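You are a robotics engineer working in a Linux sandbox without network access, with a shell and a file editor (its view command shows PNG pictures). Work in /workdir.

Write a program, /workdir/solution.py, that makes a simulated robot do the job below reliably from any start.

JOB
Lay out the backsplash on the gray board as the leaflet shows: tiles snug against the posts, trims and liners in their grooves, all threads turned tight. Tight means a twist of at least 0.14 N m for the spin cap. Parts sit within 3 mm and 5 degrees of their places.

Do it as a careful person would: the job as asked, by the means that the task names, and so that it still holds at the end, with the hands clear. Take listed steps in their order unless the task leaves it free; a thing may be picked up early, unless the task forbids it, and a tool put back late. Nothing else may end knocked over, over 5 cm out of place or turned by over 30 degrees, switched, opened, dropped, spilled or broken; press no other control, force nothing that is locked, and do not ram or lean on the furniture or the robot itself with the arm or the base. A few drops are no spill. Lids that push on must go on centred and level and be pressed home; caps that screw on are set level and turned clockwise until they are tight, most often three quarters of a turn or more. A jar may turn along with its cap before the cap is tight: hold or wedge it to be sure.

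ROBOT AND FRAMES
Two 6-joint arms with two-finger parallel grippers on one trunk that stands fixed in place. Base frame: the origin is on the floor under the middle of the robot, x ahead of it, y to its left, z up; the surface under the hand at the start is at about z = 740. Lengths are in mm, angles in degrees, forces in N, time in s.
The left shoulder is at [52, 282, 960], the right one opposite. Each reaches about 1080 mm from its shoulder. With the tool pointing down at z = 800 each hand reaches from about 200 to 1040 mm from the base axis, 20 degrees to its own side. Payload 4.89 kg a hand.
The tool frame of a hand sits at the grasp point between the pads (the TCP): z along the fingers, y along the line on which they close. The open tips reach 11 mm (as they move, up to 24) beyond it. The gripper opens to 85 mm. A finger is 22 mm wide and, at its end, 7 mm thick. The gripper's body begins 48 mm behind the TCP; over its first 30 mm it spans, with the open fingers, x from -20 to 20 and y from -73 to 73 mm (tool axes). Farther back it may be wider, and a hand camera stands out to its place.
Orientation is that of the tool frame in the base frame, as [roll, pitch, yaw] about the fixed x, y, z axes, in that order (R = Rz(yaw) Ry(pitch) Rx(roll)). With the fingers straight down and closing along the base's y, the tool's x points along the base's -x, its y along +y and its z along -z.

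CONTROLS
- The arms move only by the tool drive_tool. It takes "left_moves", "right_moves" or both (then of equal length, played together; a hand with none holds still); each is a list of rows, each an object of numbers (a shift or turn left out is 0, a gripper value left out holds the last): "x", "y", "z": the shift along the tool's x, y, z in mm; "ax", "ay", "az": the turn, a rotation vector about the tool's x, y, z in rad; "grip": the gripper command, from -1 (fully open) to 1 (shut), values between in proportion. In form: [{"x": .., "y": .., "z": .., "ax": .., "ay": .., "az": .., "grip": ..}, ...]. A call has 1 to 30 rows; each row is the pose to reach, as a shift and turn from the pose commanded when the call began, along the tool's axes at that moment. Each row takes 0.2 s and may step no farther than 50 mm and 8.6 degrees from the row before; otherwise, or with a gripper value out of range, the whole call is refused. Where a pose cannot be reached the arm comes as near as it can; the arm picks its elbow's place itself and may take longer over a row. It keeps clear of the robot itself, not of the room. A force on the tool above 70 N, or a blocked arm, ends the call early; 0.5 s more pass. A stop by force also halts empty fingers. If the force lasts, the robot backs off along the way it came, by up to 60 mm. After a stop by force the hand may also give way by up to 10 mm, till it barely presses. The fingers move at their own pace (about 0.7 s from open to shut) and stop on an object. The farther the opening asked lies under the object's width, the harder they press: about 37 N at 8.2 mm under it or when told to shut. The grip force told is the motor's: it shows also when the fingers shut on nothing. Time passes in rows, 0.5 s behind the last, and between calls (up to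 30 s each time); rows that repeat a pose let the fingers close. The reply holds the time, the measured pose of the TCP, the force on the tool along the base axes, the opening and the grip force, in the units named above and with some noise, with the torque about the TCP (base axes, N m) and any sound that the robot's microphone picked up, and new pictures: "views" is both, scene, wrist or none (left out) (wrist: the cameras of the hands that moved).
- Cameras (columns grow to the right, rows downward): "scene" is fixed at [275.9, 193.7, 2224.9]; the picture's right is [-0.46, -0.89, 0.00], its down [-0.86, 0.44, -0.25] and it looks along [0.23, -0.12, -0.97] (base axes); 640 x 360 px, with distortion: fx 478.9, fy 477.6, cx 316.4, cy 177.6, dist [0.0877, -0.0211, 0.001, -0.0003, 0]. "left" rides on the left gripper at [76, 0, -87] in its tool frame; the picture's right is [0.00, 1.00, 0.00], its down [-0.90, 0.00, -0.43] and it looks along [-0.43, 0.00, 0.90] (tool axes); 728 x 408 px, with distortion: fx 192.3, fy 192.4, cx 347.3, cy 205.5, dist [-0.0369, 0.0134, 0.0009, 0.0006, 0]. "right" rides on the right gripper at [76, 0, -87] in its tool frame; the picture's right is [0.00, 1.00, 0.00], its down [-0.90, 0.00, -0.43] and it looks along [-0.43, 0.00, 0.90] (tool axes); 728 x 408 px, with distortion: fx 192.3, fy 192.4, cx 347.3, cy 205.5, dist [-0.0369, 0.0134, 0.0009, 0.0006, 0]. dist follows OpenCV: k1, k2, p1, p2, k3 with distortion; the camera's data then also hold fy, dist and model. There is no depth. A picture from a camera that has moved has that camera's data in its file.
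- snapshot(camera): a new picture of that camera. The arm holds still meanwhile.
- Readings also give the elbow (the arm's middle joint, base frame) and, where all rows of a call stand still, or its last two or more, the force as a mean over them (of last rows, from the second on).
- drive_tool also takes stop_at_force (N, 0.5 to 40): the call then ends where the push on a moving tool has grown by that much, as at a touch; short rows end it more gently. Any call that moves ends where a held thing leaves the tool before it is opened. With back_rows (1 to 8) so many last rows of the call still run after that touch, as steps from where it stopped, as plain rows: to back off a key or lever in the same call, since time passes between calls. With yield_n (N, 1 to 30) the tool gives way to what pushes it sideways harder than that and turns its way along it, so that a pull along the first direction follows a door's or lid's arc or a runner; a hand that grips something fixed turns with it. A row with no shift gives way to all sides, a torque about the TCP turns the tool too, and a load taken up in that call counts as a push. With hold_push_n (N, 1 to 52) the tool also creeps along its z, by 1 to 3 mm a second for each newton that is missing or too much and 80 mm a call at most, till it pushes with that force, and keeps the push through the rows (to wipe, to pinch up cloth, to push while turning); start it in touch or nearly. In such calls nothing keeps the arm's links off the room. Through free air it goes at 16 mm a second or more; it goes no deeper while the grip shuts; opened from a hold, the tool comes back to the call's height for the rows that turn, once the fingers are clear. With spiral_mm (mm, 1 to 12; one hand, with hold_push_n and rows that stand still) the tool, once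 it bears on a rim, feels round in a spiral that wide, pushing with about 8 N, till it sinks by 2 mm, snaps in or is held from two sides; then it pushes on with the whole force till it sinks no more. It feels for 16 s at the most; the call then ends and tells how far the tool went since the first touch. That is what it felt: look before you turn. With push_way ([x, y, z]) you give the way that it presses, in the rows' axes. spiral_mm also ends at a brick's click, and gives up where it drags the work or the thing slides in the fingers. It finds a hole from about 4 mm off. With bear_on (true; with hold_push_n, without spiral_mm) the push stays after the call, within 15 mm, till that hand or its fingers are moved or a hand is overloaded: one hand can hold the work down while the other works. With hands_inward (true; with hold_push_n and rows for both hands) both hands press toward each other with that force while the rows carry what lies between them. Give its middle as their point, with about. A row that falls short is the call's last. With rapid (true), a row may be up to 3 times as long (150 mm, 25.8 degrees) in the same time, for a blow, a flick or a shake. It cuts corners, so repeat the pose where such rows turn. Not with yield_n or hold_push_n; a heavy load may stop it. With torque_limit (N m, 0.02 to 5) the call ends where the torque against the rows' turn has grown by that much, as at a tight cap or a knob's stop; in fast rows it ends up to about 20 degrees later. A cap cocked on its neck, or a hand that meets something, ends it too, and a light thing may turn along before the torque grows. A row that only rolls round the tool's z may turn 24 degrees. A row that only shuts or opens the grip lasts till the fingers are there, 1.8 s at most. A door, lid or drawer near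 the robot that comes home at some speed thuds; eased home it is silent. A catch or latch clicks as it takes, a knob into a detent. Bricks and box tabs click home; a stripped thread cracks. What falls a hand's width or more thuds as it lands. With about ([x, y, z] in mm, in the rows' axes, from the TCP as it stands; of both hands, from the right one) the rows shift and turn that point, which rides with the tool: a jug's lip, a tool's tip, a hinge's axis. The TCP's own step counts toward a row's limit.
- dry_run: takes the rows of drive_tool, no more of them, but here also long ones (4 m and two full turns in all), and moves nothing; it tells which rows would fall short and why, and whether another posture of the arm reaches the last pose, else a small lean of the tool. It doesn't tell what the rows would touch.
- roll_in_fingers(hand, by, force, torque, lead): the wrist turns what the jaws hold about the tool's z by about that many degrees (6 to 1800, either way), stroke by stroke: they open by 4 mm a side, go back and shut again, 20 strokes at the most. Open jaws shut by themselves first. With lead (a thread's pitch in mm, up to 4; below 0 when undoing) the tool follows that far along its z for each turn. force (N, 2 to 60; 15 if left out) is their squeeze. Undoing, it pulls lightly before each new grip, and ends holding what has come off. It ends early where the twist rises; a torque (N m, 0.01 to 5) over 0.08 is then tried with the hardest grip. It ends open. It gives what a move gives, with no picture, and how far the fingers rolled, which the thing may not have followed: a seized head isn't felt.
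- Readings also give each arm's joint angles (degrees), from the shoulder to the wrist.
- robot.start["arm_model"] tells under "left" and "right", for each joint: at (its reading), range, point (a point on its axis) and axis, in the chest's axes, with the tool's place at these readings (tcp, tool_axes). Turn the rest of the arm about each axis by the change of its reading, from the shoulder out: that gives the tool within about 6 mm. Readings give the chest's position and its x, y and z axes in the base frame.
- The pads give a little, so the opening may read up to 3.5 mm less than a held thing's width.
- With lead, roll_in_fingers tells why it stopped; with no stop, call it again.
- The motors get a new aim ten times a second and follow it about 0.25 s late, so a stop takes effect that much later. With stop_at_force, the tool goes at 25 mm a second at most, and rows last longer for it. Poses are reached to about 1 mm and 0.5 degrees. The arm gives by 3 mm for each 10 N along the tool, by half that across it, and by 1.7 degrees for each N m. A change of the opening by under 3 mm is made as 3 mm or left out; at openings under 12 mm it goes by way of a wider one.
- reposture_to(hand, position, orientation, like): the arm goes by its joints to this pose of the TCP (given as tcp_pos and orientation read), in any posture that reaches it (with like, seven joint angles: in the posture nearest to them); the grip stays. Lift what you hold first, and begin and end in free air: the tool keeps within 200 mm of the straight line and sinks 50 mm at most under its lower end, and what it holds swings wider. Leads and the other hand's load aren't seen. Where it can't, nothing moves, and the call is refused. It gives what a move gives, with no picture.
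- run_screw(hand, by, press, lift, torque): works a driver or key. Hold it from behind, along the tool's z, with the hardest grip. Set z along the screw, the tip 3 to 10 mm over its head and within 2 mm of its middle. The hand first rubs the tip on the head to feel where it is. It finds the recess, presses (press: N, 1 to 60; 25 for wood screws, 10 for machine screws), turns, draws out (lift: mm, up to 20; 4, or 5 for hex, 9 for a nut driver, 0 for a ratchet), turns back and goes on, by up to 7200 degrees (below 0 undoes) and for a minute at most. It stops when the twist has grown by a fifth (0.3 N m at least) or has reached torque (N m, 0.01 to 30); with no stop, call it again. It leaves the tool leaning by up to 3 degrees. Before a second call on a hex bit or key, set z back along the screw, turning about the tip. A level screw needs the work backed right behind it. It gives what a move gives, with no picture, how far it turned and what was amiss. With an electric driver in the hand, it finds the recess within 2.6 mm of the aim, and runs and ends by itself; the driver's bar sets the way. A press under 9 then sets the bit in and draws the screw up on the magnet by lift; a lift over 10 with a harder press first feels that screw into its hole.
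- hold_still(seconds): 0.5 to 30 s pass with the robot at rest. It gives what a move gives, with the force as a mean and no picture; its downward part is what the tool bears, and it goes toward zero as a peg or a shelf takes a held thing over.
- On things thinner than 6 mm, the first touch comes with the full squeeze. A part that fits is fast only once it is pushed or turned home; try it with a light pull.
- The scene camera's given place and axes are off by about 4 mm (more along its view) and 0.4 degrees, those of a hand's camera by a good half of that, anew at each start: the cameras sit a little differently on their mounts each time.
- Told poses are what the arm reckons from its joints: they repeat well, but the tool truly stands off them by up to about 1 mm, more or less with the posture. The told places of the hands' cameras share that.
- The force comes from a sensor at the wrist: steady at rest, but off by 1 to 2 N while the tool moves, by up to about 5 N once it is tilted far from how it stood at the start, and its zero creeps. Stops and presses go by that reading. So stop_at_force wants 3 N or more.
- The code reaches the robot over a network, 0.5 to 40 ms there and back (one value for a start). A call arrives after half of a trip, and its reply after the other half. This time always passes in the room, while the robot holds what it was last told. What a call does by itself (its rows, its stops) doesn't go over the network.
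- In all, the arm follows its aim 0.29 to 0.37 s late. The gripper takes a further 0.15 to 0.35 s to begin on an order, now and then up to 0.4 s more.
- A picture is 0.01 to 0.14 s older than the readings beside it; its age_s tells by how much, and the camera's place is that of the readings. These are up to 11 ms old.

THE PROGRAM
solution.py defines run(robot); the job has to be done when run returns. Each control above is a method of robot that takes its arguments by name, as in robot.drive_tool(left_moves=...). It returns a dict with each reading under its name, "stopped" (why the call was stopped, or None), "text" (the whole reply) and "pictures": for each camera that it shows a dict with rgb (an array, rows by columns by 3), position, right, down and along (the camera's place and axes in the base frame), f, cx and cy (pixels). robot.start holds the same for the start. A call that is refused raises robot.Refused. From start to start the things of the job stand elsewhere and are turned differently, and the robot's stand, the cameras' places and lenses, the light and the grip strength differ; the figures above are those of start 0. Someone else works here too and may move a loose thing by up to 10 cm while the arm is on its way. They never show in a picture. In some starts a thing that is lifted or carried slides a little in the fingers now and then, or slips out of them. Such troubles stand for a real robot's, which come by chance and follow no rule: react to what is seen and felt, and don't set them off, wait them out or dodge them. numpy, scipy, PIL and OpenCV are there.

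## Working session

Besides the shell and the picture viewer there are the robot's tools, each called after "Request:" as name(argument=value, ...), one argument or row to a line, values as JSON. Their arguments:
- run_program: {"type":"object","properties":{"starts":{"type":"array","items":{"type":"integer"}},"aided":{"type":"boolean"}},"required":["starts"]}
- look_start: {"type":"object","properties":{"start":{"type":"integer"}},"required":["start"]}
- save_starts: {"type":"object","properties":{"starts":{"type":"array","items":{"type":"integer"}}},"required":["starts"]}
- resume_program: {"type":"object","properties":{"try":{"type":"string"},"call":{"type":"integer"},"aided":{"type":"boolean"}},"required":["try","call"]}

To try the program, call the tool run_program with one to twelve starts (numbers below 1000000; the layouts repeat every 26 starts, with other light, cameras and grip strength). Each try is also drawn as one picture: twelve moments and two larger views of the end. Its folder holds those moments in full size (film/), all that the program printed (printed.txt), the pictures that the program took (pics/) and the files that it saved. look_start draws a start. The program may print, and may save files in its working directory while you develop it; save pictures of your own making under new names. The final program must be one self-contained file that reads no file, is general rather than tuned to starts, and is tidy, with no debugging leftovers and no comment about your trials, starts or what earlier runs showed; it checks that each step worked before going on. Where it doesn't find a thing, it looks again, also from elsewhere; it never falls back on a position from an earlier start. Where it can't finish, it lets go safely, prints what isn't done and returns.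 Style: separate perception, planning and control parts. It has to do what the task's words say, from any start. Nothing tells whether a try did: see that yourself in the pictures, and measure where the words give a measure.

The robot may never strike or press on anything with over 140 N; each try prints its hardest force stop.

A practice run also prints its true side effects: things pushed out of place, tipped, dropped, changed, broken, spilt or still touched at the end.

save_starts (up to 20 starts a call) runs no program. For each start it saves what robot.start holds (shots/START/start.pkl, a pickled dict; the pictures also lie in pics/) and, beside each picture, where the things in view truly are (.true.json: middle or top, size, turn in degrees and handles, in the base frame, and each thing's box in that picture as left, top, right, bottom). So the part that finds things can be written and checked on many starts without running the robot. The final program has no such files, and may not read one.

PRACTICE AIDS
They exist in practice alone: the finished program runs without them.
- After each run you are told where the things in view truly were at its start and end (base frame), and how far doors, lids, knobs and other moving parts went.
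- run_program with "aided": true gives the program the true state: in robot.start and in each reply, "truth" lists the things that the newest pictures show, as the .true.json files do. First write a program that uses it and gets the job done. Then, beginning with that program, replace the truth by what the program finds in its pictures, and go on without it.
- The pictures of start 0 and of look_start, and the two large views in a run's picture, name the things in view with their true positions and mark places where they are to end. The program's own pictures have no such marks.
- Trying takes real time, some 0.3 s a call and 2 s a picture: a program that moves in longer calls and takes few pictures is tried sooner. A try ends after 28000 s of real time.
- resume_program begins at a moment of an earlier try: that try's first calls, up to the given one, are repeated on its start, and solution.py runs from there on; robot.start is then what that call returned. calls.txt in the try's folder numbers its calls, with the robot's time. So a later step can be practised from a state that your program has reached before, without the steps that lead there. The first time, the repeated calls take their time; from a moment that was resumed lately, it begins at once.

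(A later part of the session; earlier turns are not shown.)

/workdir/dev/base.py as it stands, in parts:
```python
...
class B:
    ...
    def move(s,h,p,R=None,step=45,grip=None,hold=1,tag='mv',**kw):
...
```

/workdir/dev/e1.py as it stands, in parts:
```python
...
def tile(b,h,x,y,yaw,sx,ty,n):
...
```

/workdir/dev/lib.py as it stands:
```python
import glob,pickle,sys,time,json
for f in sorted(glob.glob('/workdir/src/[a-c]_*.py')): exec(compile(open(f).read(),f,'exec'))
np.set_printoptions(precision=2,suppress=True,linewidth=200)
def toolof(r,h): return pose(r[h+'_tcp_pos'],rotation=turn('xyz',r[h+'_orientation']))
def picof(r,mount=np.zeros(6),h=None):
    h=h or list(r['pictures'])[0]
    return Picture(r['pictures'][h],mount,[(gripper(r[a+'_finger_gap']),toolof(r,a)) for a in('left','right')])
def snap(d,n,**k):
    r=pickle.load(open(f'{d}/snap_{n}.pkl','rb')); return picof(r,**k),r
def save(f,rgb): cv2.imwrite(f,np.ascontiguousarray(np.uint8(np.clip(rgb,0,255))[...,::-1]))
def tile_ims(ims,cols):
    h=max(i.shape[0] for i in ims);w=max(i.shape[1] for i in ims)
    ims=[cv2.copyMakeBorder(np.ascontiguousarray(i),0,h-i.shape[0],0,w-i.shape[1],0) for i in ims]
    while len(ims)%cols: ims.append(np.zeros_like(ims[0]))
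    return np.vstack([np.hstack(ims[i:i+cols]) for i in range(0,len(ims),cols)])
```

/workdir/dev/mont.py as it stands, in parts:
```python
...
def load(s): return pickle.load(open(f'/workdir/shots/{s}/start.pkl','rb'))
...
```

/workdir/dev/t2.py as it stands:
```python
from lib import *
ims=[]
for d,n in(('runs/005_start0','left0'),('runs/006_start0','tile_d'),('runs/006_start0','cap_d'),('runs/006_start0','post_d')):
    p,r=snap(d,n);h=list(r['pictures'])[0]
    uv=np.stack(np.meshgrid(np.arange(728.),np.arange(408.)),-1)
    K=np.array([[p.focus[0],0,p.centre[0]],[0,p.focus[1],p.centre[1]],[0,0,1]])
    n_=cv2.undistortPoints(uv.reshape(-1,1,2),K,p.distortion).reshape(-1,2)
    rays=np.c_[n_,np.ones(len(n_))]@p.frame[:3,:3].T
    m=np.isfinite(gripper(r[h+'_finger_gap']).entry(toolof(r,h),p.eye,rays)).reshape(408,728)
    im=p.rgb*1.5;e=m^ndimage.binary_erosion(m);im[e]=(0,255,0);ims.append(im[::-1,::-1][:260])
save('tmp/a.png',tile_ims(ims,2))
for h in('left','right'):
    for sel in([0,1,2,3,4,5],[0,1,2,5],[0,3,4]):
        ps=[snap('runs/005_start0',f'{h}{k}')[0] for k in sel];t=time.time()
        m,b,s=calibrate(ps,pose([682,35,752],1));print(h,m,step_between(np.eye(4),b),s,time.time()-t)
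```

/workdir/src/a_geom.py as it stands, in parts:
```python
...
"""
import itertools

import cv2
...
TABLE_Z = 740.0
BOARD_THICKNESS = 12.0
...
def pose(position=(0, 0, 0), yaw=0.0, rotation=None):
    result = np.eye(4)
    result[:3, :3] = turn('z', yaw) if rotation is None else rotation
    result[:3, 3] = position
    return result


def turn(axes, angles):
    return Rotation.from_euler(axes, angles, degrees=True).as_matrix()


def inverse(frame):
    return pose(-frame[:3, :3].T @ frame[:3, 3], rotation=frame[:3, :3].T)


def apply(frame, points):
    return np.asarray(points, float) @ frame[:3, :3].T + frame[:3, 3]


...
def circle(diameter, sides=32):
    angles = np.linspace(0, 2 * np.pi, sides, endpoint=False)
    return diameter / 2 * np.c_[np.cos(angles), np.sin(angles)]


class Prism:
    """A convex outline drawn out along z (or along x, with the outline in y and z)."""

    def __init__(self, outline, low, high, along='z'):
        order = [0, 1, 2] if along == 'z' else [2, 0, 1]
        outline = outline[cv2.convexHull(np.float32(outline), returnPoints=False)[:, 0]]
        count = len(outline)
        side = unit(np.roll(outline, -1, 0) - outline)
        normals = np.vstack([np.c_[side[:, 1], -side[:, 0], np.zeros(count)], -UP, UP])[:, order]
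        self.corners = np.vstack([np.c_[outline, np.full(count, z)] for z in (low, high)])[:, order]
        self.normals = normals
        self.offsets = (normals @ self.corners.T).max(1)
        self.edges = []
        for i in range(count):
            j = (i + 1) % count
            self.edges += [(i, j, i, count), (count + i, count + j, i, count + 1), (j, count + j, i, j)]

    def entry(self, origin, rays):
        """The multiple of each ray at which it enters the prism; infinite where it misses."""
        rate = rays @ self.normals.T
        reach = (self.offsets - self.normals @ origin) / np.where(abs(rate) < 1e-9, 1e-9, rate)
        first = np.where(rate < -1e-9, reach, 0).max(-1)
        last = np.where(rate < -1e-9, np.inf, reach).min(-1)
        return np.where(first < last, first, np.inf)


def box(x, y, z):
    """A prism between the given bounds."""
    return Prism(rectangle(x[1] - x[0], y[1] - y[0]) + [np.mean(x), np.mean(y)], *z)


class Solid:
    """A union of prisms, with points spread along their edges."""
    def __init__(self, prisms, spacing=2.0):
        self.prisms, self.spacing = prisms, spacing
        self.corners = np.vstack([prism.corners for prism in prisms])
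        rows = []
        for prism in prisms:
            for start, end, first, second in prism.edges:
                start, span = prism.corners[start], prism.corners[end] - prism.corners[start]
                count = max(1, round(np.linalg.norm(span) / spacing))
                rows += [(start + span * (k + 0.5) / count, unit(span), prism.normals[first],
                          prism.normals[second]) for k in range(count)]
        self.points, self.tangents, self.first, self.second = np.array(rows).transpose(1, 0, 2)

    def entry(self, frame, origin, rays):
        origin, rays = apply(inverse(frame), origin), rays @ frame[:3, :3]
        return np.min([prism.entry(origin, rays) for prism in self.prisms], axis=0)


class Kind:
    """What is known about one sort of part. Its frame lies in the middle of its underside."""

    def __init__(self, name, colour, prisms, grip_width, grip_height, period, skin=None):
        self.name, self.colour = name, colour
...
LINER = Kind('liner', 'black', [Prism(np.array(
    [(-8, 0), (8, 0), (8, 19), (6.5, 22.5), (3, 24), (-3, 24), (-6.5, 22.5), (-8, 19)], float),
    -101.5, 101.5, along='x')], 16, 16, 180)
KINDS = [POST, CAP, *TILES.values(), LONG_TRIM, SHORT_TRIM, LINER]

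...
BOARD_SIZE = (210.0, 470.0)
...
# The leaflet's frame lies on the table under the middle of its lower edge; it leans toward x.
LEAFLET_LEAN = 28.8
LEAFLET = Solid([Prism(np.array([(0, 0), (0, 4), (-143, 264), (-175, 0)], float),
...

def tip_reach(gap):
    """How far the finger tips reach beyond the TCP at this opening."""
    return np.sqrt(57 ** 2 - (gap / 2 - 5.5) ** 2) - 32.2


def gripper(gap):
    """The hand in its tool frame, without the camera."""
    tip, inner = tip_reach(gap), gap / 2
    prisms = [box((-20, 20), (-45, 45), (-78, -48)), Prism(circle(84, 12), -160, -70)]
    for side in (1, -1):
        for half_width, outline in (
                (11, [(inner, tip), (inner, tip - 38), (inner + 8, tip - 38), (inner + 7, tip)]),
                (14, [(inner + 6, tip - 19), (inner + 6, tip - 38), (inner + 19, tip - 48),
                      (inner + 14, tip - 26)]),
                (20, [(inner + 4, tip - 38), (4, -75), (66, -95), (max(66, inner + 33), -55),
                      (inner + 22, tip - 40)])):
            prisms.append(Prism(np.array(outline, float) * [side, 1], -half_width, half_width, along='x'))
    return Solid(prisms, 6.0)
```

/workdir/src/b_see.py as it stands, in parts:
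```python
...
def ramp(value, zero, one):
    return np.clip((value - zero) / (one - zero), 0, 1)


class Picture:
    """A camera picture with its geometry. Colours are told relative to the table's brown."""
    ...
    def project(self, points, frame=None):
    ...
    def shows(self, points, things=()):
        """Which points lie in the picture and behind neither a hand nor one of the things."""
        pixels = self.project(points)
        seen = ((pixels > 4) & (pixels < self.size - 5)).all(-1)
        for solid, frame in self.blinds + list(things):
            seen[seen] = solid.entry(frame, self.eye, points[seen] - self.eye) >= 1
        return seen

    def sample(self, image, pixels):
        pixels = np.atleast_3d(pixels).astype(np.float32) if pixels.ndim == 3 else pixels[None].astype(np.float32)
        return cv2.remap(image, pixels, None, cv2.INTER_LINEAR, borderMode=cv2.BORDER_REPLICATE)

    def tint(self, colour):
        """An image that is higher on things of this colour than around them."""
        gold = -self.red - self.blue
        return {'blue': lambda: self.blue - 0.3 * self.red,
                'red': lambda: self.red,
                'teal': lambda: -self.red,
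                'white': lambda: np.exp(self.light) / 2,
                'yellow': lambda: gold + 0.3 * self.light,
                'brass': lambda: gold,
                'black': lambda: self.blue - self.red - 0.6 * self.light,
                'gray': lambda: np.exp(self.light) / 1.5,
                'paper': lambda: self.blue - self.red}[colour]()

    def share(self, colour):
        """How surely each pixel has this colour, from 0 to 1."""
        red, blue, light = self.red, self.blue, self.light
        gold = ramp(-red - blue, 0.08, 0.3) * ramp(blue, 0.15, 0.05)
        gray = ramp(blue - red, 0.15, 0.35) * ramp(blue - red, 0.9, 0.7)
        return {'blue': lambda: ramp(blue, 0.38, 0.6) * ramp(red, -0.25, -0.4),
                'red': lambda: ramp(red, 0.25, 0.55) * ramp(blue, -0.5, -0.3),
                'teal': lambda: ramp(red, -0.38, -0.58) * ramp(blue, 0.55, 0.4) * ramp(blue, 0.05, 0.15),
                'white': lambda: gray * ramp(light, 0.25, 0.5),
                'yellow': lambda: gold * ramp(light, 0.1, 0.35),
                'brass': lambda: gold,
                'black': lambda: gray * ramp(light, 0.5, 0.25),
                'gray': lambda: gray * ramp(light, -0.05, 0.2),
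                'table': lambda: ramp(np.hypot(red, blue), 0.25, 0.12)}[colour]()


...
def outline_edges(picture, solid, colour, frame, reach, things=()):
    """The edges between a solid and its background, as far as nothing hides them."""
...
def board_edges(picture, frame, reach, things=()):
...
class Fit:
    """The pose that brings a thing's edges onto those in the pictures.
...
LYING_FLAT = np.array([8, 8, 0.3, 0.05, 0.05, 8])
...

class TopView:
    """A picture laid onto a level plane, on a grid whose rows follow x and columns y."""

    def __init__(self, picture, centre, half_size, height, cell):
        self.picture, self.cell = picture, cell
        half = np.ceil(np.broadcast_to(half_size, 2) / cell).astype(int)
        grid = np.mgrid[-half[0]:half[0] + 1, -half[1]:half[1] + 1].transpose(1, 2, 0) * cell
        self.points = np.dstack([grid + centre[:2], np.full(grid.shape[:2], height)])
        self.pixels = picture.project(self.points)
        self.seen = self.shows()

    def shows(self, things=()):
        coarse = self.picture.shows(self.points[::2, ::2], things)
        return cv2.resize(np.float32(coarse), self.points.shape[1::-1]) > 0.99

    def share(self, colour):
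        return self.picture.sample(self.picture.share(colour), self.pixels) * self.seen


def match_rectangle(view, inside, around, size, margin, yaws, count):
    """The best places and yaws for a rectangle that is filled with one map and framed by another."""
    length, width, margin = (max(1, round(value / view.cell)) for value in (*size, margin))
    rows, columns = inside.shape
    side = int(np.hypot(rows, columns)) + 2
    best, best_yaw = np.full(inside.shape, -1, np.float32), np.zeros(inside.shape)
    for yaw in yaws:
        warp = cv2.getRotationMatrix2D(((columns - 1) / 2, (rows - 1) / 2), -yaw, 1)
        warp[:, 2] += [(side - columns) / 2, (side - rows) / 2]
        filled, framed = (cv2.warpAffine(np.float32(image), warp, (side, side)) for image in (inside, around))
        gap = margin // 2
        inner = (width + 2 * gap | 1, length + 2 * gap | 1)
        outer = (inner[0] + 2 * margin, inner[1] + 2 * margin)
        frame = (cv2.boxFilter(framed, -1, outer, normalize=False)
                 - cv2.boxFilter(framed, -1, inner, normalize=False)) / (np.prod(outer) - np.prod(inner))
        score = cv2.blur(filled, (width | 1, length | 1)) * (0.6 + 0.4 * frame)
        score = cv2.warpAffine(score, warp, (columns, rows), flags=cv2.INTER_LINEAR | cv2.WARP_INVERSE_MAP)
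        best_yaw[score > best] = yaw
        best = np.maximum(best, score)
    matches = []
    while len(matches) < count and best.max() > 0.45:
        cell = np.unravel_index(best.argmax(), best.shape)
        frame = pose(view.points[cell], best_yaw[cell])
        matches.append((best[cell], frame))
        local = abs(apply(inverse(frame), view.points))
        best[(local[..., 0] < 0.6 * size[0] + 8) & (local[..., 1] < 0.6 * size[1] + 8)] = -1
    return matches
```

```bash
cd /workdir && cut -c1-150 runs/014_start0/printed.txt | head -42
```

```text
free [679.4, 143.6, 793.7] [179.8, -0.1, 125.1] [1.8, 3.3, 2.1] [0.12, -0.04, 0.09] 20.5 36.5  []
t [679.3, 143.7, 793.7] [179.8, -0.1, 123.6] [2.3, 3.5, 1.6] [0.07, -0.01, 0.1] 20.5 36.8  []
t [679.4, 143.7, 793.6] [179.9, -0.1, 122.2] [1.7, 3.2, 1.4] [0.11, -0.08, 0.13] 20.5 36.8  []
t [679.4, 143.5, 793.6] [179.6, -0.4, 120.7] [-0.1, 3.3, 2.3] [0.05, 0.05, 0.14] 20.5 37.3  []
t [679.4, 143.6, 793.6] [179.8, -0.2, 119.4] [2.2, 3.4, 1.6] [0.08, 0.0, 0.16] 20.5 36.5  []
t [679.4, 143.7, 793.6] [179.8, -0.2, 117.7] [2.1, 3.1, 2.0] [0.09, -0.03, 0.17] 20.5 36.8  []
t [679.3, 143.7, 793.6] [179.7, -0.2, 116.4] [1.7, 3.1, 1.7] [0.08, -0.02, 0.18] 20.5 37.3  []
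t [679.5, 143.7, 793.6] [179.8, -0.2, 114.8] [0.1, 4.0, 2.5] [0.09, -0.02, 0.18] 20.5 36.4  []
t [679.4, 143.7, 793.6] [179.7, -0.2, 113.5] [1.6, 3.1, 2.0] [0.05, -0.02, 0.19] 20.5 36.5  []
t [679.4, 143.7, 793.6] [179.8, -0.1, 111.9] [1.8, 3.2, 1.9] [0.1, -0.06, 0.22] 20.5 36.8  []
t [679.5, 143.7, 793.6] [179.9, -0.2, 110.3] [0.5, 3.9, 2.1] [0.12, 0.05, 0.25] 20.5 37.3  []
t [679.5, 143.7, 793.6] [179.8, -0.2, 108.9] [2.1, 3.6, 2.5] [0.04, 0.0, 0.25] 20.5 36.8  []
t [679.4, 143.8, 793.6] [179.8, -0.1, 107.4] [2.1, 3.5, 2.2] [0.06, -0.02, 0.24] 20.5 37.1  []
t [679.4, 143.8, 793.6] [179.8, -0.1, 105.9] [2.0, 3.6, 1.9] [0.07, 0.0, 0.24] 20.5 36.8  []
t [679.4, 143.8, 793.6] [179.7, -0.1, 104.3] [1.8, 3.4, 2.1] [0.06, -0.03, 0.25] 20.5 36.6  []
t [679.4, 143.8, 793.6] [179.7, -0.1, 103.2] [1.9, 3.2, 1.6] [0.07, 0.01, 0.4] 20.5 36.0  []
t [679.3, 144.0, 793.6] [179.8, -0.1, 102.1] [2.3, 3.6, 1.8] [0.08, -0.01, 0.58] 20.5 36.7  []
t [679.5, 143.7, 793.5] [179.8, -0.2, 100.5] [1.4, 3.1, 1.7] [0.07, -0.01, 0.59] 20.8 37.0  []
t [679.4, 143.5, 793.5] [179.6, -0.3, 99.0] [1.5, 2.8, 2.0] [-0.03, -0.04, 0.56] 20.8 36.9  []
t [679.5, 143.1, 793.6] [179.6, -0.3, 97.5] [1.9, 3.0, 2.2] [-0.06, 0.01, 0.48] 21.2 36.8  []
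t [679.5, 142.8, 793.6] [179.6, -0.3, 95.8] [1.8, 2.5, 2.2] [0.02, -0.01, 0.48] 21.2 37.0  []
t [679.6, 143.0, 793.6] [179.8, 0.1, 94.5] [1.4, 1.8, 2.6] [-0.05, 0.06, 0.45] 21.2 36.2  []
t [679.5, 143.1, 793.6] [179.7, -0.1, 92.7] [0.8, 1.8, 2.7] [-0.03, 0.07, 0.49] 21.5 37.0  []
t [679.4, 143.0, 793.6] [179.6, -0.2, 91.8] [2.0, 3.4, 2.5] [-0.05, 0.01, 0.67] 21.5 36.4  []
t [679.6, 143.1, 793.6] [179.9, -0.4, 90.3] [2.4, 2.8, 2.3] [-0.06, -0.12, 0.82] 21.5 37.2  []
t [679.5, 143.1, 793.6] [179.8, -0.4, 89.3] [2.2, 2.4, 2.5] [0.07, -0.05, 1.0] 21.5 37.2  []
t [679.5, 143.2, 793.6] [179.7, -0.3, 88.3] [2.9, 2.5, 2.7] [0.04, 0.04, 1.29] 21.5 37.0  []
t [679.5, 143.4, 793.6] [179.7, -0.1, 87.5] [2.4, 3.0, 2.5] [0.11, -0.05, 1.54] 22.0 37.1  []
t [679.5, 143.4, 793.6] [179.8, -0.1, 86.3] [2.9, 3.0, 2.2] [0.05, -0.02, 1.91] 22.5 37.2  []
t [679.4, 143.3, 793.6] [179.6, -0.2, 85.6] [2.6, 2.5, 2.1] [-0.03, 0.0, 2.14] 22.5 36.5  []
t [679.5, 143.4, 793.6] [179.7, -0.1, 84.6] [2.8, 3.2, 2.0] [-0.03, -0.05, 2.48] 22.8 37.1  []
t [679.5, 143.2, 793.6] [179.8, -0.4, 83.6] [2.9, 1.9, 2.3] [-0.08, -0.11, 2.76] 23.2 36.5  []
t [679.3, 143.7, 793.3] [179.8, -0.2, 81.2] [1.3, 2.9, 2.5] [0.05, 0.07, 2.42] 25.2 37.3  []
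t [679.4, 143.4, 793.3] [179.8, -0.4, 80.1] [1.2, 2.7, 2.7] [0.0, 0.07, 2.53] 26.0 36.3  []
t [679.3, 143.5, 793.3] [179.7, -0.3, 79.0] [2.5, 2.7, 2.7] [0.01, -0.02, 2.7] 26.5 37.0  []
t [679.4, 143.5, 793.2] [180.0, -0.4, 77.7] [1.3, 3.1, 2.2] [0.0, -0.03, 2.84] 27.5 36.9  []
t [679.6, 145.3, 793.5] [-180.0, -0.8, 73.1] [3.2, 9.0, 1.5] [0.23, -0.12, 1.18] 30.0 36.9  []
t [679.7, 145.3, 793.6] [180.0, -1.0, 71.9] [4.0, 9.2, 1.8] [0.28, -0.07, 1.32] 30.0 36.8  []
t [679.8, 145.7, 793.6] [-179.9, -0.7, 70.2] [4.8, 10.3, 1.0] [0.31, -0.05, 1.24] 30.5 36.8  []
t [679.9, 145.7, 793.6] [-179.9, -0.9, 68.9] [4.3, 9.8, 1.3] [0.23, -0.06, 1.33] 30.8 36.4  []
t [680.1, 146.1, 793.7] [-179.9, -1.1, 67.1] [5.6, 11.6, 1.1] [0.28, -0.1, 1.18] 31.2 37.0  []
ow: [23.0, 375.9, 1381.2]
```

```bash
cd /workdir
python3 - <<'E'
s=open('dev/lib.py').read()
a=s.index('def picof');b=s.index('def snap')
s=s[:a]+'''def tool_from_cam(d):
    cam=pose(d['position'],rotation=np.c_[d['right'],d['down'],d['along']])
    a=np.arctan2(0.43,0.903)
    m=pose([76,0,-87],rotation=np.c_[[0,1,0],[-np.cos(a),0,-np.sin(a)],[-np.sin(a),0,np.cos(a)]])
    return cam@inverse(m)
def picof(r,mount=np.zeros(6),h=None,gap=85):
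    h=h or list(r['pictures'])[0]
    d=r['pictures'][h];t=tool_from_cam(d)
    p=Picture(d,mount,[(gripper(gap),t)]);p.tool=t
    return p
'''+s[b:]
open('dev/lib.py','w').write(s)
s=open('dev/t2.py').read()
s=s.replace("for d,n in(('runs/005_start0','left0'),('runs/006_start0','tile_d'),('runs/006_start0','cap_d'),('runs/006_start0','post_d')):","for d,n,g in(('runs/005_start0','left0',85),('runs/006_start0','tile_d',50),('runs/006_start0','cap_d',22),('runs/006_start0','post_d',7.5),('runs/006_start0','trim_d',12),('runs/006_start0','liner_d',16)):").replace("snap(d,n);","snap(d,n,gap=g);").replace("gripper(r[h+'_finger_gap']).entry(toolof(r,h),","gripper(g).entry(p.tool,").replace("im[::-1,::-1][:260]","im[::-1,::-1]")
open('dev/t2.py','w').write(s)
E
python3 dev/t2.py
```

```text
left [-0.02 -0.32  0.5   0.02 -0.13  0.13] [679.3   38.29 752.    -0.09  -0.14  -0.16] 0.9881794775590383 0.3022315502166748
left [ 0.03 -0.16  0.53  0.07 -0.14  0.14] [679.29  38.24 752.    -0.08  -0.12  -0.16] 0.9999999999999999 0.19768786430358887
left [-0.91 -0.53  0.48 -0.04  0.04 -0.28] [679.31  37.81 752.    -0.1   -0.16   0.27] 0.9912940065254217 0.16695499420166016
right [ 1.38  0.02  2.94 -0.02 -0.35  0.07] [680.23  40.25 752.    -0.01  -0.12  -0.02] 0.9991908636758604 0.2903869152069092
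right [ 1.38  0.19  3.    0.01 -0.35  0.09] [680.3   40.36 752.    -0.    -0.09  -0.04] 0.9999999999999999 0.19804716110229492
right [ 1.21 -0.02  2.94 -0.02 -0.32  0.03] [680.15  40.1  752.     0.01  -0.15   0.01] 0.9999999999999999 0.1575608253479004
```

View /workdir/tmp/a.png

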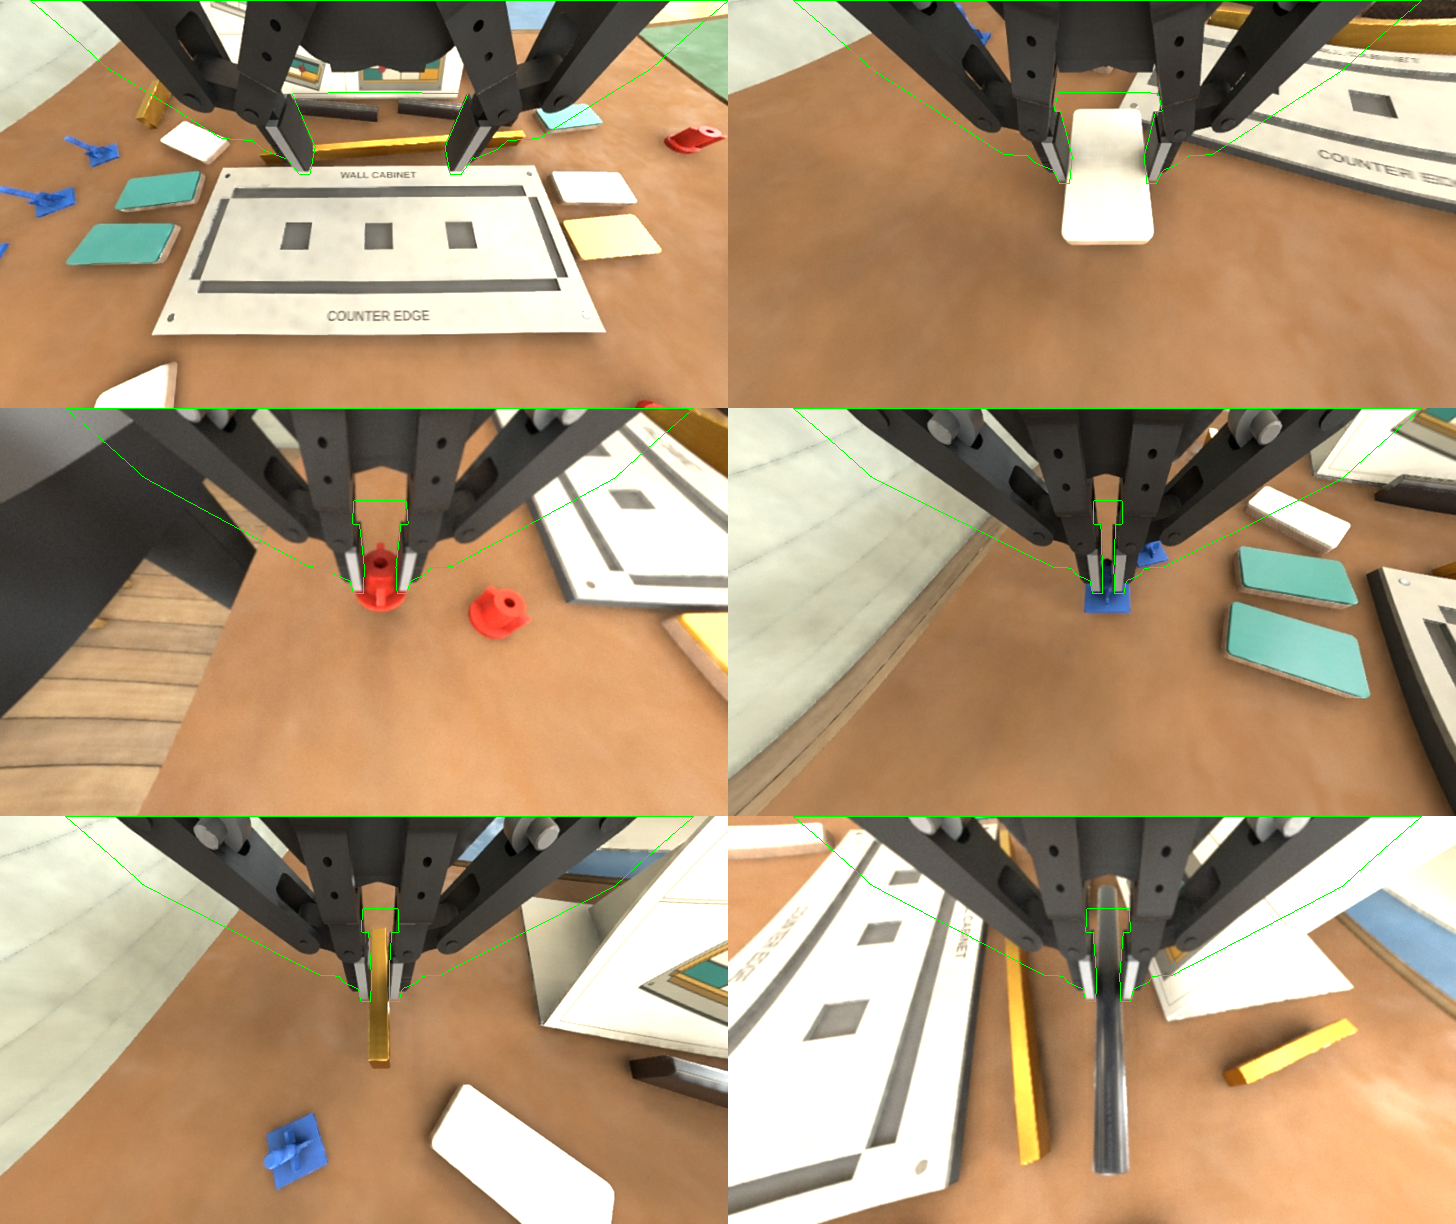

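```bash
cd /workdir && cat > dev/reach.py <<'E'
from lib import *
import os
for s in range(26):
    st=pickle.load(open(f'shots/{s}/start.pkl','rb'))
    things={}
    for f in glob.glob(f'shots/{s}/**/*.true.json',recursive=True):
        j=json.load(open(f))
        for t in (j if isinstance(j,list) else j.get('things',[])):
            things[(t['name'],round(t['centre'][0]),round(t['centre'][1]))]=t
    ax={h:np.array(st['arm_model'][h]['point'][0])+st['chest position'] for h in('left','right')}
    far=[]
    for k,t in things.items():
        d=min(np.hypot(*(np.array(t['centre'][:2])-a[:2])) for a in ax.values())
        if d>860: far.append(f"{t['name'].split()[0]}({k[1]},{k[2]},{t['yaw']:.0f}) {d:.0f}")
    print(s,st['chest position'],ax['left'][:2],far)
E
python3 dev/reach.py; ls shots/0 shots/0/pics; head -c 600 shots/0/pics/*scene.true.json
```

```text
0 [-0.0, -0.0, 960.1] [ 60. 420.] ['brass(822,14,-85) 863', 'pencil(911,141,-99) 896', 'short(930,453,-168) 871', 'pencil(901,-96,-100) 901', 'short(1031,-158,11) 1006']
1 [-0.1, 0.1, 959.8] [ 59.9 420.1] ['pencil(880,109,-106) 877', 'short(947,279,139) 898', 'pencil(895,-121,78) 887']
2 [0.1, 0.2, 960.1] [ 60.1 420.2] ['teal(942,-266,-84) 895', 'brass(849,26,-88) 882', 'pencil(900,176,-85) 875', 'short(967,345,-90) 910', 'pencil(919,-80,-87) 924', 'short(1024,-398,-92) 964']
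3 [0.1, 0.1, 960.2] [ 60.1 420.1] []
4 [-0.1, -0.1, 960.1] [ 59.9 419.9] ['leveling(948,505,46) 892', 'pencil(868,-58,-94) 886']
5 [0.1, -0.2, 960.1] [ 60.1 419.8] ['brass(851,22,-88) 885', 'pencil(949,166,100) 924', 'short(1012,361,154) 954', 'pencil(952,-102,-95) 947', 'short(1026,-286,-106) 975']
6 [-0.0, 0.1, 960.0] [ 60.  420.1] ['teal(951,-212,23) 915', 'pencil(903,183,83) 876', 'short(1012,383,160) 953', 'pencil(927,-39,-88) 947', 'short(936,-367,88) 878']
7 [0.0, 0.1, 960.0] [ 60.  420.1] ['brass(868,-29,-86) 898', 'pencil(940,141,-105) 923', 'short(1006,275,13) 957', 'pencil(942,-81,-95) 945', 'short(1042,-383,-20) 983']
8 [0.1, -0.2, 960.0] [ 60.1 419.8] ['brass(852,24,-90) 885', 'pencil(918,150,-97) 899', 'short(1012,379,-96) 953', 'pencil(925,-71,-96) 933', 'short(1033,-327,68) 977']
9 [-0.0, 0.1, 959.9] [ 60.  420.1] ['teal(917,-282,90) 868', 'brass(864,26,-94) 895', 'pencil(935,160,-90) 913', 'short(1016,416,-136) 956', 'pencil(911,-103,-87) 908', 'short(1068,-354,-17) 1010']
10 [0.1, -0.0, 959.8] [ 60.1 420. ] ['brass(849,51,-91) 871', 'pencil(915,142,-94) 899', 'pencil(897,-99,-84) 896', 'short(1026,-245,-125) 982']
11 [-0.2, 0.0, 960.1] [ 59.8 420. ] ['brass(898,57,-92) 913', 'pencil(943,170,-86) 918', 'short(997,326,-21) 942', 'pencil(846,46,-91) 871', 'short(917,-244,-20) 875']
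12 [0.2, -0.2, 960.1] [ 60.2 419.8] ['pencil(888,120,-91) 880', 'short(991,341,162) 934', 'pencil(903,-111,-89) 898']
13 [-0.0, -0.1, 959.8] [ 60.  419.9] ['short(1016,402,-164) 956', 'pencil(888,-45,-95) 909', 'short(994,-261,-141) 947']
14 [0.1, 0.1, 960.1] [ 60.1 420.1] ['pencil(937,-13,-86) 967', 'short(1053,263,-53) 1005', 'pencil(888,-159,-95) 868', 'short(934,-454,88) 875']
15 [-0.1, -0.1, 959.9] [ 59.9 419.9] ['teal(924,-416,-94) 864', 'brass(879,-103,-88) 878', 'pencil(957,27,-103) 979', 'short(993,275,16) 944', 'pencil(938,-192,95) 907', 'short(1030,-335,-180) 974']
16 [-0.1, -0.0, 960.0] [ 59.9 420. ] ['brass(837,27,-93) 871', 'pencil(906,165,-85) 884', 'short(977,404,44) 917', 'pencil(904,-125,-88) 894', 'short(1023,-333,-109) 967']
17 [-0.2, 0.3, 960.1] [ 59.8 420.3] ['brass(845,-30,-93) 877', 'pencil(922,53,89) 937', 'pencil(885,-130,-90) 875', 'short(1073,-326,15) 1018']
18 [0.0, 0.0, 960.0] [ 60. 420.] ['short(996,493,-73) 939', 'pencil(880,-40,-92) 904', 'short(1002,-226,103) 962']
19 [0.1, 0.0, 959.9] [ 60.1 420. ] ['leveling(932,521,171) 878', 'pencil(899,179,-83) 873', 'pencil(895,-63,-96) 908', 'short(1072,-241,26) 1028']
20 [0.2, 0.1, 960.0] [ 60.2 420.1] ['brass(830,36,-92) 860', 'pencil(872,98,-93) 873', 'pencil(892,-145,-94) 876', 'short(1017,-407,74) 957']
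21 [-0.1, 0.1, 959.7] [ 59.9 420.1] ['brass(887,-3,-94) 926', 'pencil(950,164,-90) 926', 'short(968,417,-65) 908', 'pencil(948,-65,-91) 956', 'short(982,-272,-32) 934']
22 [-0.1, 0.0, 959.8] [ 59.9 420. ] ['brass(863,35,-87) 891', 'pencil(949,167,-90) 924', 'short(999,302,-67) 946', 'pencil(919,-136,-86) 905', 'short(1048,-293,60) 996']
23 [0.2, -0.2, 960.1] [ 60.2 419.8] ['white(926,271,82) 878', 'pencil(871,94,-86) 874', 'pencil(925,-125,-91) 914', 'short(1037,-364,-137) 978']
24 [0.0, 0.1, 959.9] [ 60.  420.1] ['pencil(842,52,-91) 864', 'short(975,190,127) 943']
25 [0.0, 0.2, 960.0] [ 60.  420.2] ['leveling(989,500,128) 932', 'brass(866,-35,-85) 893', 'pencil(935,114,88) 927', 'short(997,387,-163) 938', 'pencil(962,-171,-89) 936', 'short(1060,-351,100) 1002']
shots/0:
pics
start.pkl

shots/0/pics:
000_left.json
000_left.png
000_left.true.json
000_right.json
000_right.png
000_right.true.json
000_scene.json
000_scene.png
000_scene.true.json
{"time_s": 0.0, "things": [{"name": "leveling post", "centre": [655.0, 512.0, 758.0], "size": [34.0, 34.0, 37.0], "yaw": -70.0, "tilt": 0, "foot_top_z": [740.0, 777.0]}, {"name": "leveling post", "centre": [734.0, 496.0, 758.0], "size": [34.0, 34.0, 37.0], "yaw": 127.0, "tilt": 0, "foot_top_z": [740.0, 777.0], "box": [154, 209, 169, 223]}, {"name": "leveling post", "centre": [819.0, 488.0, 758.0], "size": [34.0, 34.0, 37.0], "yaw": -54.0, "tilt": 0, "foot_top_z": [740.0, 777.0], "box": [146, 184, 161, 198]}, {"name": "teal glazed tile", "centre": [672.0, 360.0, 746.0], "size": [100.0, 50.0, 12
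```

```bash
cd /workdir
cat > dev/t3.py <<'E'
from lib import *
ims=[]
for s in (26,13,14,35,24,30):
    p,r=snap(f'runs/008_start{s}','leaf');ims.append(p.rgb[::-1,::-1])
save('tmp/a.png',tile_ims(ims,2))
E
python3 dev/t3.py; cat dev/t1.py | head -50
```

```text
import sys; sys.path.insert(0,'/workdir/dev')
exec(open('/workdir/src/a_geom.py').read())
from cam import *
from cal1 import corr
Q={'left':np.array([-0.38,0.06,-1.07+1.5,0.03,0.07,-0.04]),'right':np.array([1.43,-0.55,3.9-.9,0.03,0.37,-0.1])}
Q['left'][1]+=.7;Q['right'][1]-=.4
def L(n):
    r=pickle.load(open(f'/workdir/runs/006_start0/snap_{n}.pkl','rb'));h=list(r['pictures'])[0];return corr(Cam(r['pictures'][h]),Q[h])
def over(n,S,F,w=60,sc=5):
    c=L(n);o=apply(inverse(F),c.pos);vis=((S.first*(o-S.points)).sum(1)>0)|((S.second*(o-S.points)).sum(1)>0)
    sil=((S.first*(o-S.points)).sum(1)>0)!=((S.second*(o-S.points)).sum(1)>0)
    vis&=sil|((S.first*S.second).sum(1)<.9)
    W=apply(F,S.points);vis&=S.entry(F,c.pos,W-c.pos)>.999
    p=c.proj(W[vis]);m=c.proj(apply(F,FOC)).round().astype(int)
    im=cv2.warpAffine(c.rgb,np.array([[sc,0,-(m[0]-w)*sc],[0,sc,-(m[1]-w)*sc]],float),(2*w*sc,2*w*sc),flags=cv2.INTER_CUBIC)
    for q in (p-m+w)*sc: cv2.circle(im,tuple(q.round().astype(int).tolist()),1,(0,255,0),-1)
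    return im[::-1,::-1]
post=Solid([box((-17,17),(-17,17),(0,3)),box((-11,11),(-1.2,1.2),(3,13)),box((-1.2,1.2),(-11,11),(3,13)),Prism(circle(8,16),3,37)])
cap=Solid([Prism(circle(38),0,4),Prism(circle(22),4,27),box((-17,17),(-2,2),(4,25))])
liner=Solid([Prism(np.array([(-8,0),(8,0),(8,19),(5.5,22.5),(0,24),(-5.5,22.5),(-8,19)],float),-101.5,101.5,'x')])
trim=Solid([box((-51.5,51.5),(-6,6),(0,24))])
tile=Solid([Prism(rectangle(100,50,5),0,12)])
FOC=[0,0,14]
r1=[over('post_s',post,pose([655,512,740],-70)),over('post_b',post,pose([655,512,740],-70)),over('cap_s',cap,pose([410,-208,740],94))]
r2=[over('cap_b',cap,pose([410,-208,740],94))]
FOC=[-95,0,14];r2+=[over('liner_s',liner,pose([901,-96,740],80),30,10)]
FOC=[-30,0,14];r2+=[over('trim_d',trim,pose([930,453,770],12))]
save('/workdir/tmp/a.png',np.vstack([np.hstack(r1),np.hstack(r2)]))
```

View /workdir/tmp/a.png

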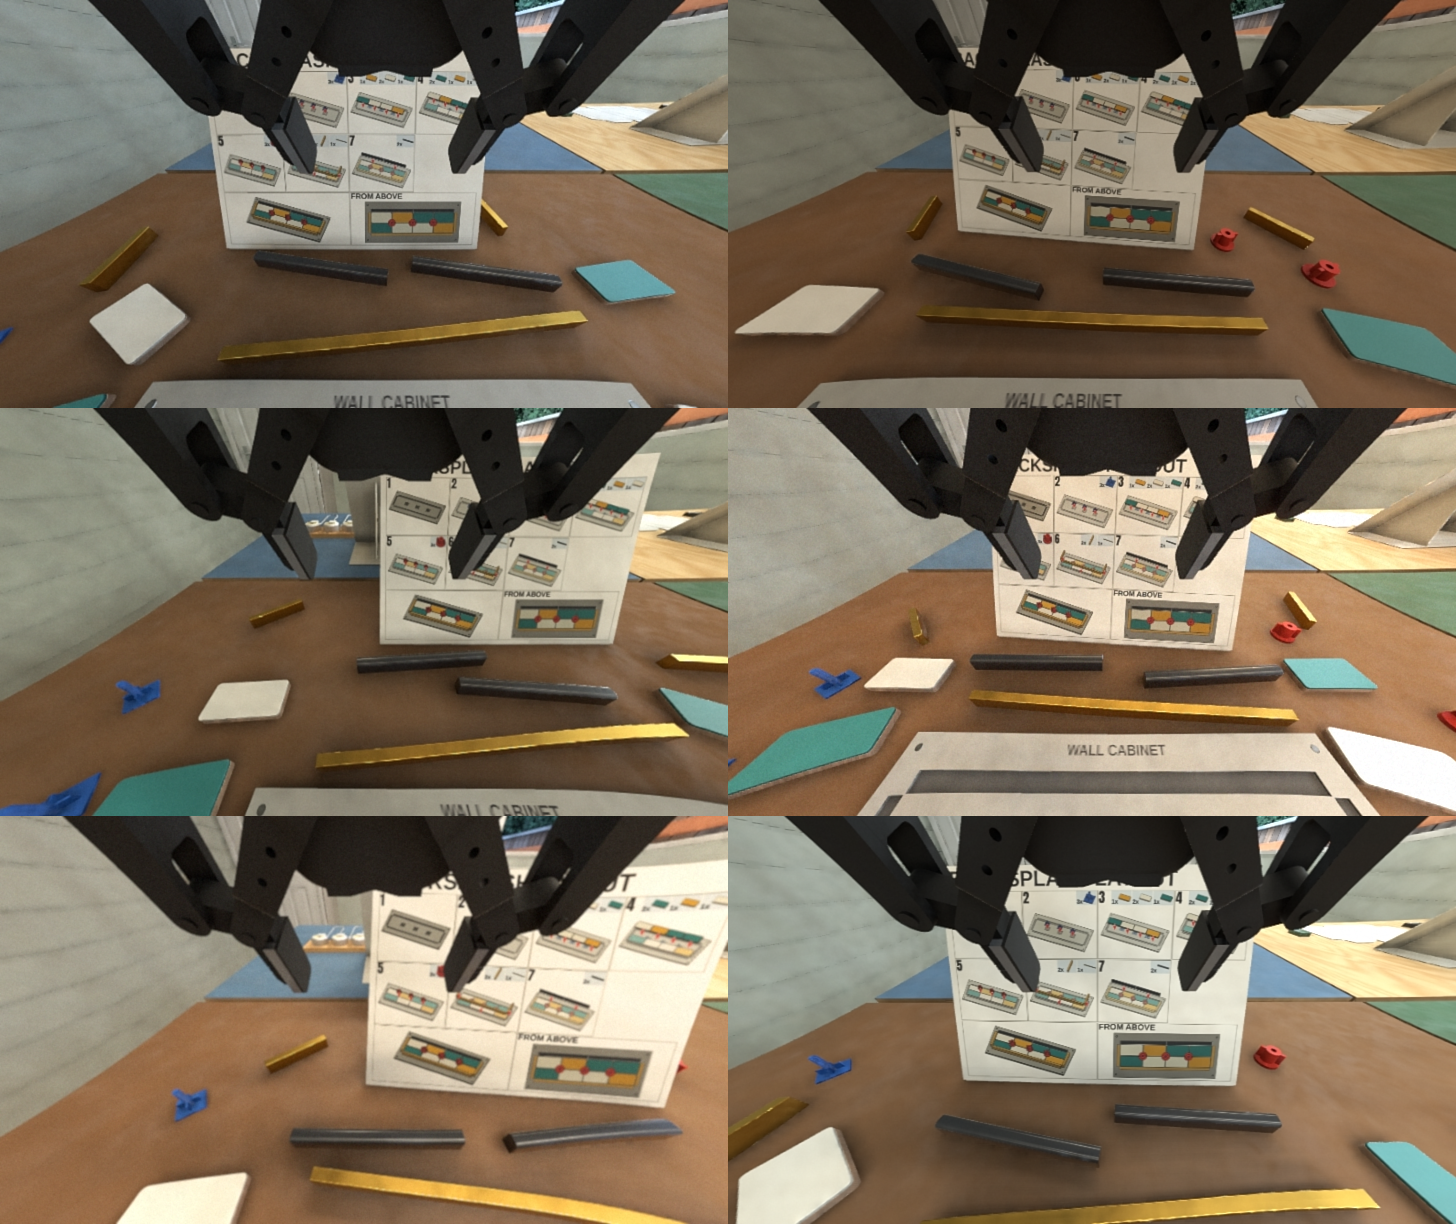

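```bash
cd /workdir && python3 - <<'E'
s=open('src/a_geom.py').read()
s=s.replace('''    """A convex outline drawn out along z (or along x, with the outline in y and z)."""

    def __init__(self, outline, low, high, along='z'):
        order = [0, 1, 2] if along == 'z' else [2, 0, 1]
''','''    """A convex outline drawn out along one axis; it is given in the next two axes in turn."""

    def __init__(self, outline, low, high, along='z'):
        order = {'x': [2, 0, 1], 'y': [1, 2, 0], 'z': [0, 1, 2]}[along]
        outline = np.array(outline, float)
''')
s=s.replace('''        self.points, self.tangents, self.first, self.second = np.array(rows).transpose(1, 0, 2)
''','''        self.points, self.tangents, self.first, self.second = np.array(rows).transpose(1, 0, 2)
        self.core = np.array([(1 - share) * prism.corners.mean(0) + share * corner for prism in prisms
                              for corner in prism.corners[::1 + len(prism.corners) // 12]
                              for share in (0.25, 0.5, 0.7)])
''')
s=s.replace('''        return np.min([prism.entry(origin, rays) for prism in self.prisms], axis=0)
''','''        return np.min([prism.entry(origin, rays) for prism in self.prisms], axis=0)

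    def distance(self, frame, points):
        """A lower bound of each point's distance from the solid; below zero inside it."""
        points = apply(inverse(frame), points)
        return np.min([(points @ prism.normals.T - prism.offsets).max(-1) for prism in self.prisms], axis=0)
''')
s=s.replace("""[Prism(np.array(
    [(-8, 0), (8, 0), (8, 19), (6.5, 22.5), (3, 24), (-3, 24), (-6.5, 22.5), (-8, 19)], float),
    -101.5, 101.5, along='x')]""","""[Prism(
    [(-8, 0), (8, 0), (8, 19), (6.5, 22.5), (3, 24), (-3, 24), (-6.5, 22.5), (-8, 19)],
    -101.5, 101.5, along='x')]""")
a=s.index("LEAFLET_LEAN =");b=s.index("def tip_reach")
s=s[:a]+'''LEAFLET = Solid([Prism([(0, 0), (4, 0), (264, 143), (0, 175)], -210, 210, along='y')], 8.0)
SHEET = Solid([box((0, 1), (-210, 210), (0, 297))], 6.0)
SHEET_ON_LEAFLET = pose((0, 0, 4), rotation=turn('y', 28.8))


'''+s[b:]
a=s.index("def gripper(gap)")
s=s[:a]+'''@functools.lru_cache(maxsize=None)
def gripper(gap):
    """The hand in its tool frame, without the camera."""
    tip, inner, outer = tip_reach(gap), gap / 2, 45 + gap / 3
    prisms = [box((-20, 20), (-40, 40), (-78, -48)), Prism(circle(84, 12), -300, -70)]
    for side in (1, -1):
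        for half_width, outline in (
                (11, [(inner, tip), (inner, tip - 38), (inner + 8, tip - 38), (inner + 7, tip)]),
                (14, [(inner + 6, tip - 17), (inner + 6, tip - 38), (inner + 19, tip - 48),
                      (inner + 13, tip - 22)]),
                (20, [(inner + 4, tip - 38), (4, -75), (outer, -85), (outer, -55), (inner + 20, tip - 38)])):
            prisms.append(Prism(np.array(outline) * [side, 1], -half_width, half_width, along='x'))
    return Solid(prisms, 5.0)
'''
s=s.replace("import itertools\n","import functools\nimport itertools\n")
open('src/a_geom.py','w').write(s)

s=open('src/b_see.py').read()
a=s.index("    def sample(self");b=s.index("    def tint(self")
s=s[:a]+'''    @staticmethod
    def sample(image, pixels):
        return ndimage.map_coordinates(image, [pixels[..., 1], pixels[..., 0]], order=1, mode='nearest')

    @functools.lru_cache(maxsize=32)
'''+s[b:]
s=s.replace("    def share(self, colour):\n        \"\"\"How surely","    @functools.lru_cache(maxsize=32)\n    def share(self, colour):\n        \"\"\"How surely")
s=s.replace("""                'table': lambda: ramp(np""","""                'paper': lambda: ramp(blue - red, 0.15, 0.3) * ramp(blue - red, 0.9, 0.7) * ramp(light, 0, 0.2),
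                'table': lambda: ramp(np""")
a=s.index("class TopView");b=s.index("def match_rectangle")
s=s[:a]+'''class TopView:
    """Pictures laid together onto a level plane, on a grid whose rows follow x and columns y."""

    def __init__(self, pictures, centre, half_size, height, cell, things=()):
        self.cell, self.layers = cell, []
        half = np.ceil(np.broadcast_to(half_size, 2) / cell).astype(int)
        grid = np.mgrid[-half[0]:half[0] + 1, -half[1]:half[1] + 1].transpose(1, 2, 0) * cell
        self.points = np.dstack([grid + centre[:2], np.full(grid.shape[:2], height)])
        coarse = self.points[::2, ::2]
        for picture in pictures:
            sight = picture.eye - coarse
            weight = picture.shows(coarse, things) * sight[..., 2] / np.linalg.norm(sight, axis=-1) ** 3
            weight = cv2.resize(weight * picture.focus[0] ** 2, self.points.shape[1::-1])
            self.layers.append((picture, picture.project(self.points), weight))
        self.total = sum(weight for _, _, weight in self.layers)    # pixels per square mm

    def share(self, colour):
        return sum(weight * picture.sample(picture.share(colour), pixels)
                   for picture, pixels, weight in self.layers) / (self.total + 1e-3)

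    def covered(self, solid, frame, margin):
        """The cells over which the solid stands."""
        outline = cv2.convexHull(np.float32(apply(frame, solid.corners)[:, :2] - self.points[0, 0, :2]))
        outline = np.int32(np.round(outline[:, 0, ::-1] / self.cell))
        mask = cv2.fillConvexPoly(np.zeros(self.total.shape, np.uint8), outline, 1)
        return ndimage.distance_transform_edt(mask == 0) * self.cell <= margin


'''+s[b:]
s+='''

WORK_AREA = (np.array([750.0, 0.0]), np.array([480.0, 760.0]))    # its middle and half its size


def find_board(pictures):
    view = TopView(pictures, *WORK_AREA, TABLE_Z + BOARD_THICKNESS, 5.0)
    gray = view.share('gray')
    for _, frame in match_rectangle(view, gray, 1 - gray, BOARD_SIZE, 15, np.arange(-45, 46, 2.5), 2):
        fit = Fit(lambda trial, reach: [board_edges(picture, trial, reach) for picture in pictures],
                  frame, np.array([15, 15, 0.1, 0.05, 0.05, 3]), (6, 4, 3))
        if fit.support > 0.3:
            return fit.pose
    return None


def find_leaflet(pictures, board):
    """The leaflet's pose: a white sheet behind the board, with something else all around it."""
    def rim(inset):
        bottom = [(0, y, inset) for y in np.linspace(-200, 200, 11)]
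        sides = [(0, side * (210 - inset), z) for side in (1, -1) for z in np.linspace(15, 90, 5)]
        return apply(SHEET_ON_LEAFLET, bottom + sides)

    places = np.mgrid[120:480:6, -360:360:8, 0:1].reshape(3, -1).T + [*board[:2, 3], TABLE_Z]
    picture, best = pictures[-1], (0.0, None)
    for yaw in np.arange(-21, 22, 3):
        inside, outside = (picture.sample(picture.share('paper'), picture.project(
            places[:, None] + rim(inset) @ turn('z', yaw).T)) for inset in (7, -9))
        score = (inside * (1 - outside)).mean(1)
        best = max(best, (score.max(), pose(places[score.argmax()], yaw)), key=lambda entry: entry[0])
    if best[0] < 0.35:
        return None
    return Fit(lambda frame, reach: [outline_edges(picture, SHEET, 'paper', frame @ SHEET_ON_LEAFLET, reach,
                                                   ) for picture in pictures], best[1], LYING_FLAT, (5, 3, 2))
'''
open('src/b_see.py','w').write(s)
E
python3 -c "
import pickle
r=pickle.load(open('/workdir/runs/008_start13/snap_sv2.pkl','rb'));print(list(r['pictures']),len(r['truth']))
r=pickle.load(open('/workdir/runs/008_start13/snap_mid.pkl','rb'));print({k:p['position'] for k,p in r['pictures'].items()})"; cat runs/008_start13/printed.txt | cut -c1-120
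```

```text
['left'] 16
{'left': array([624.6,  50.6, 986.7])}
```

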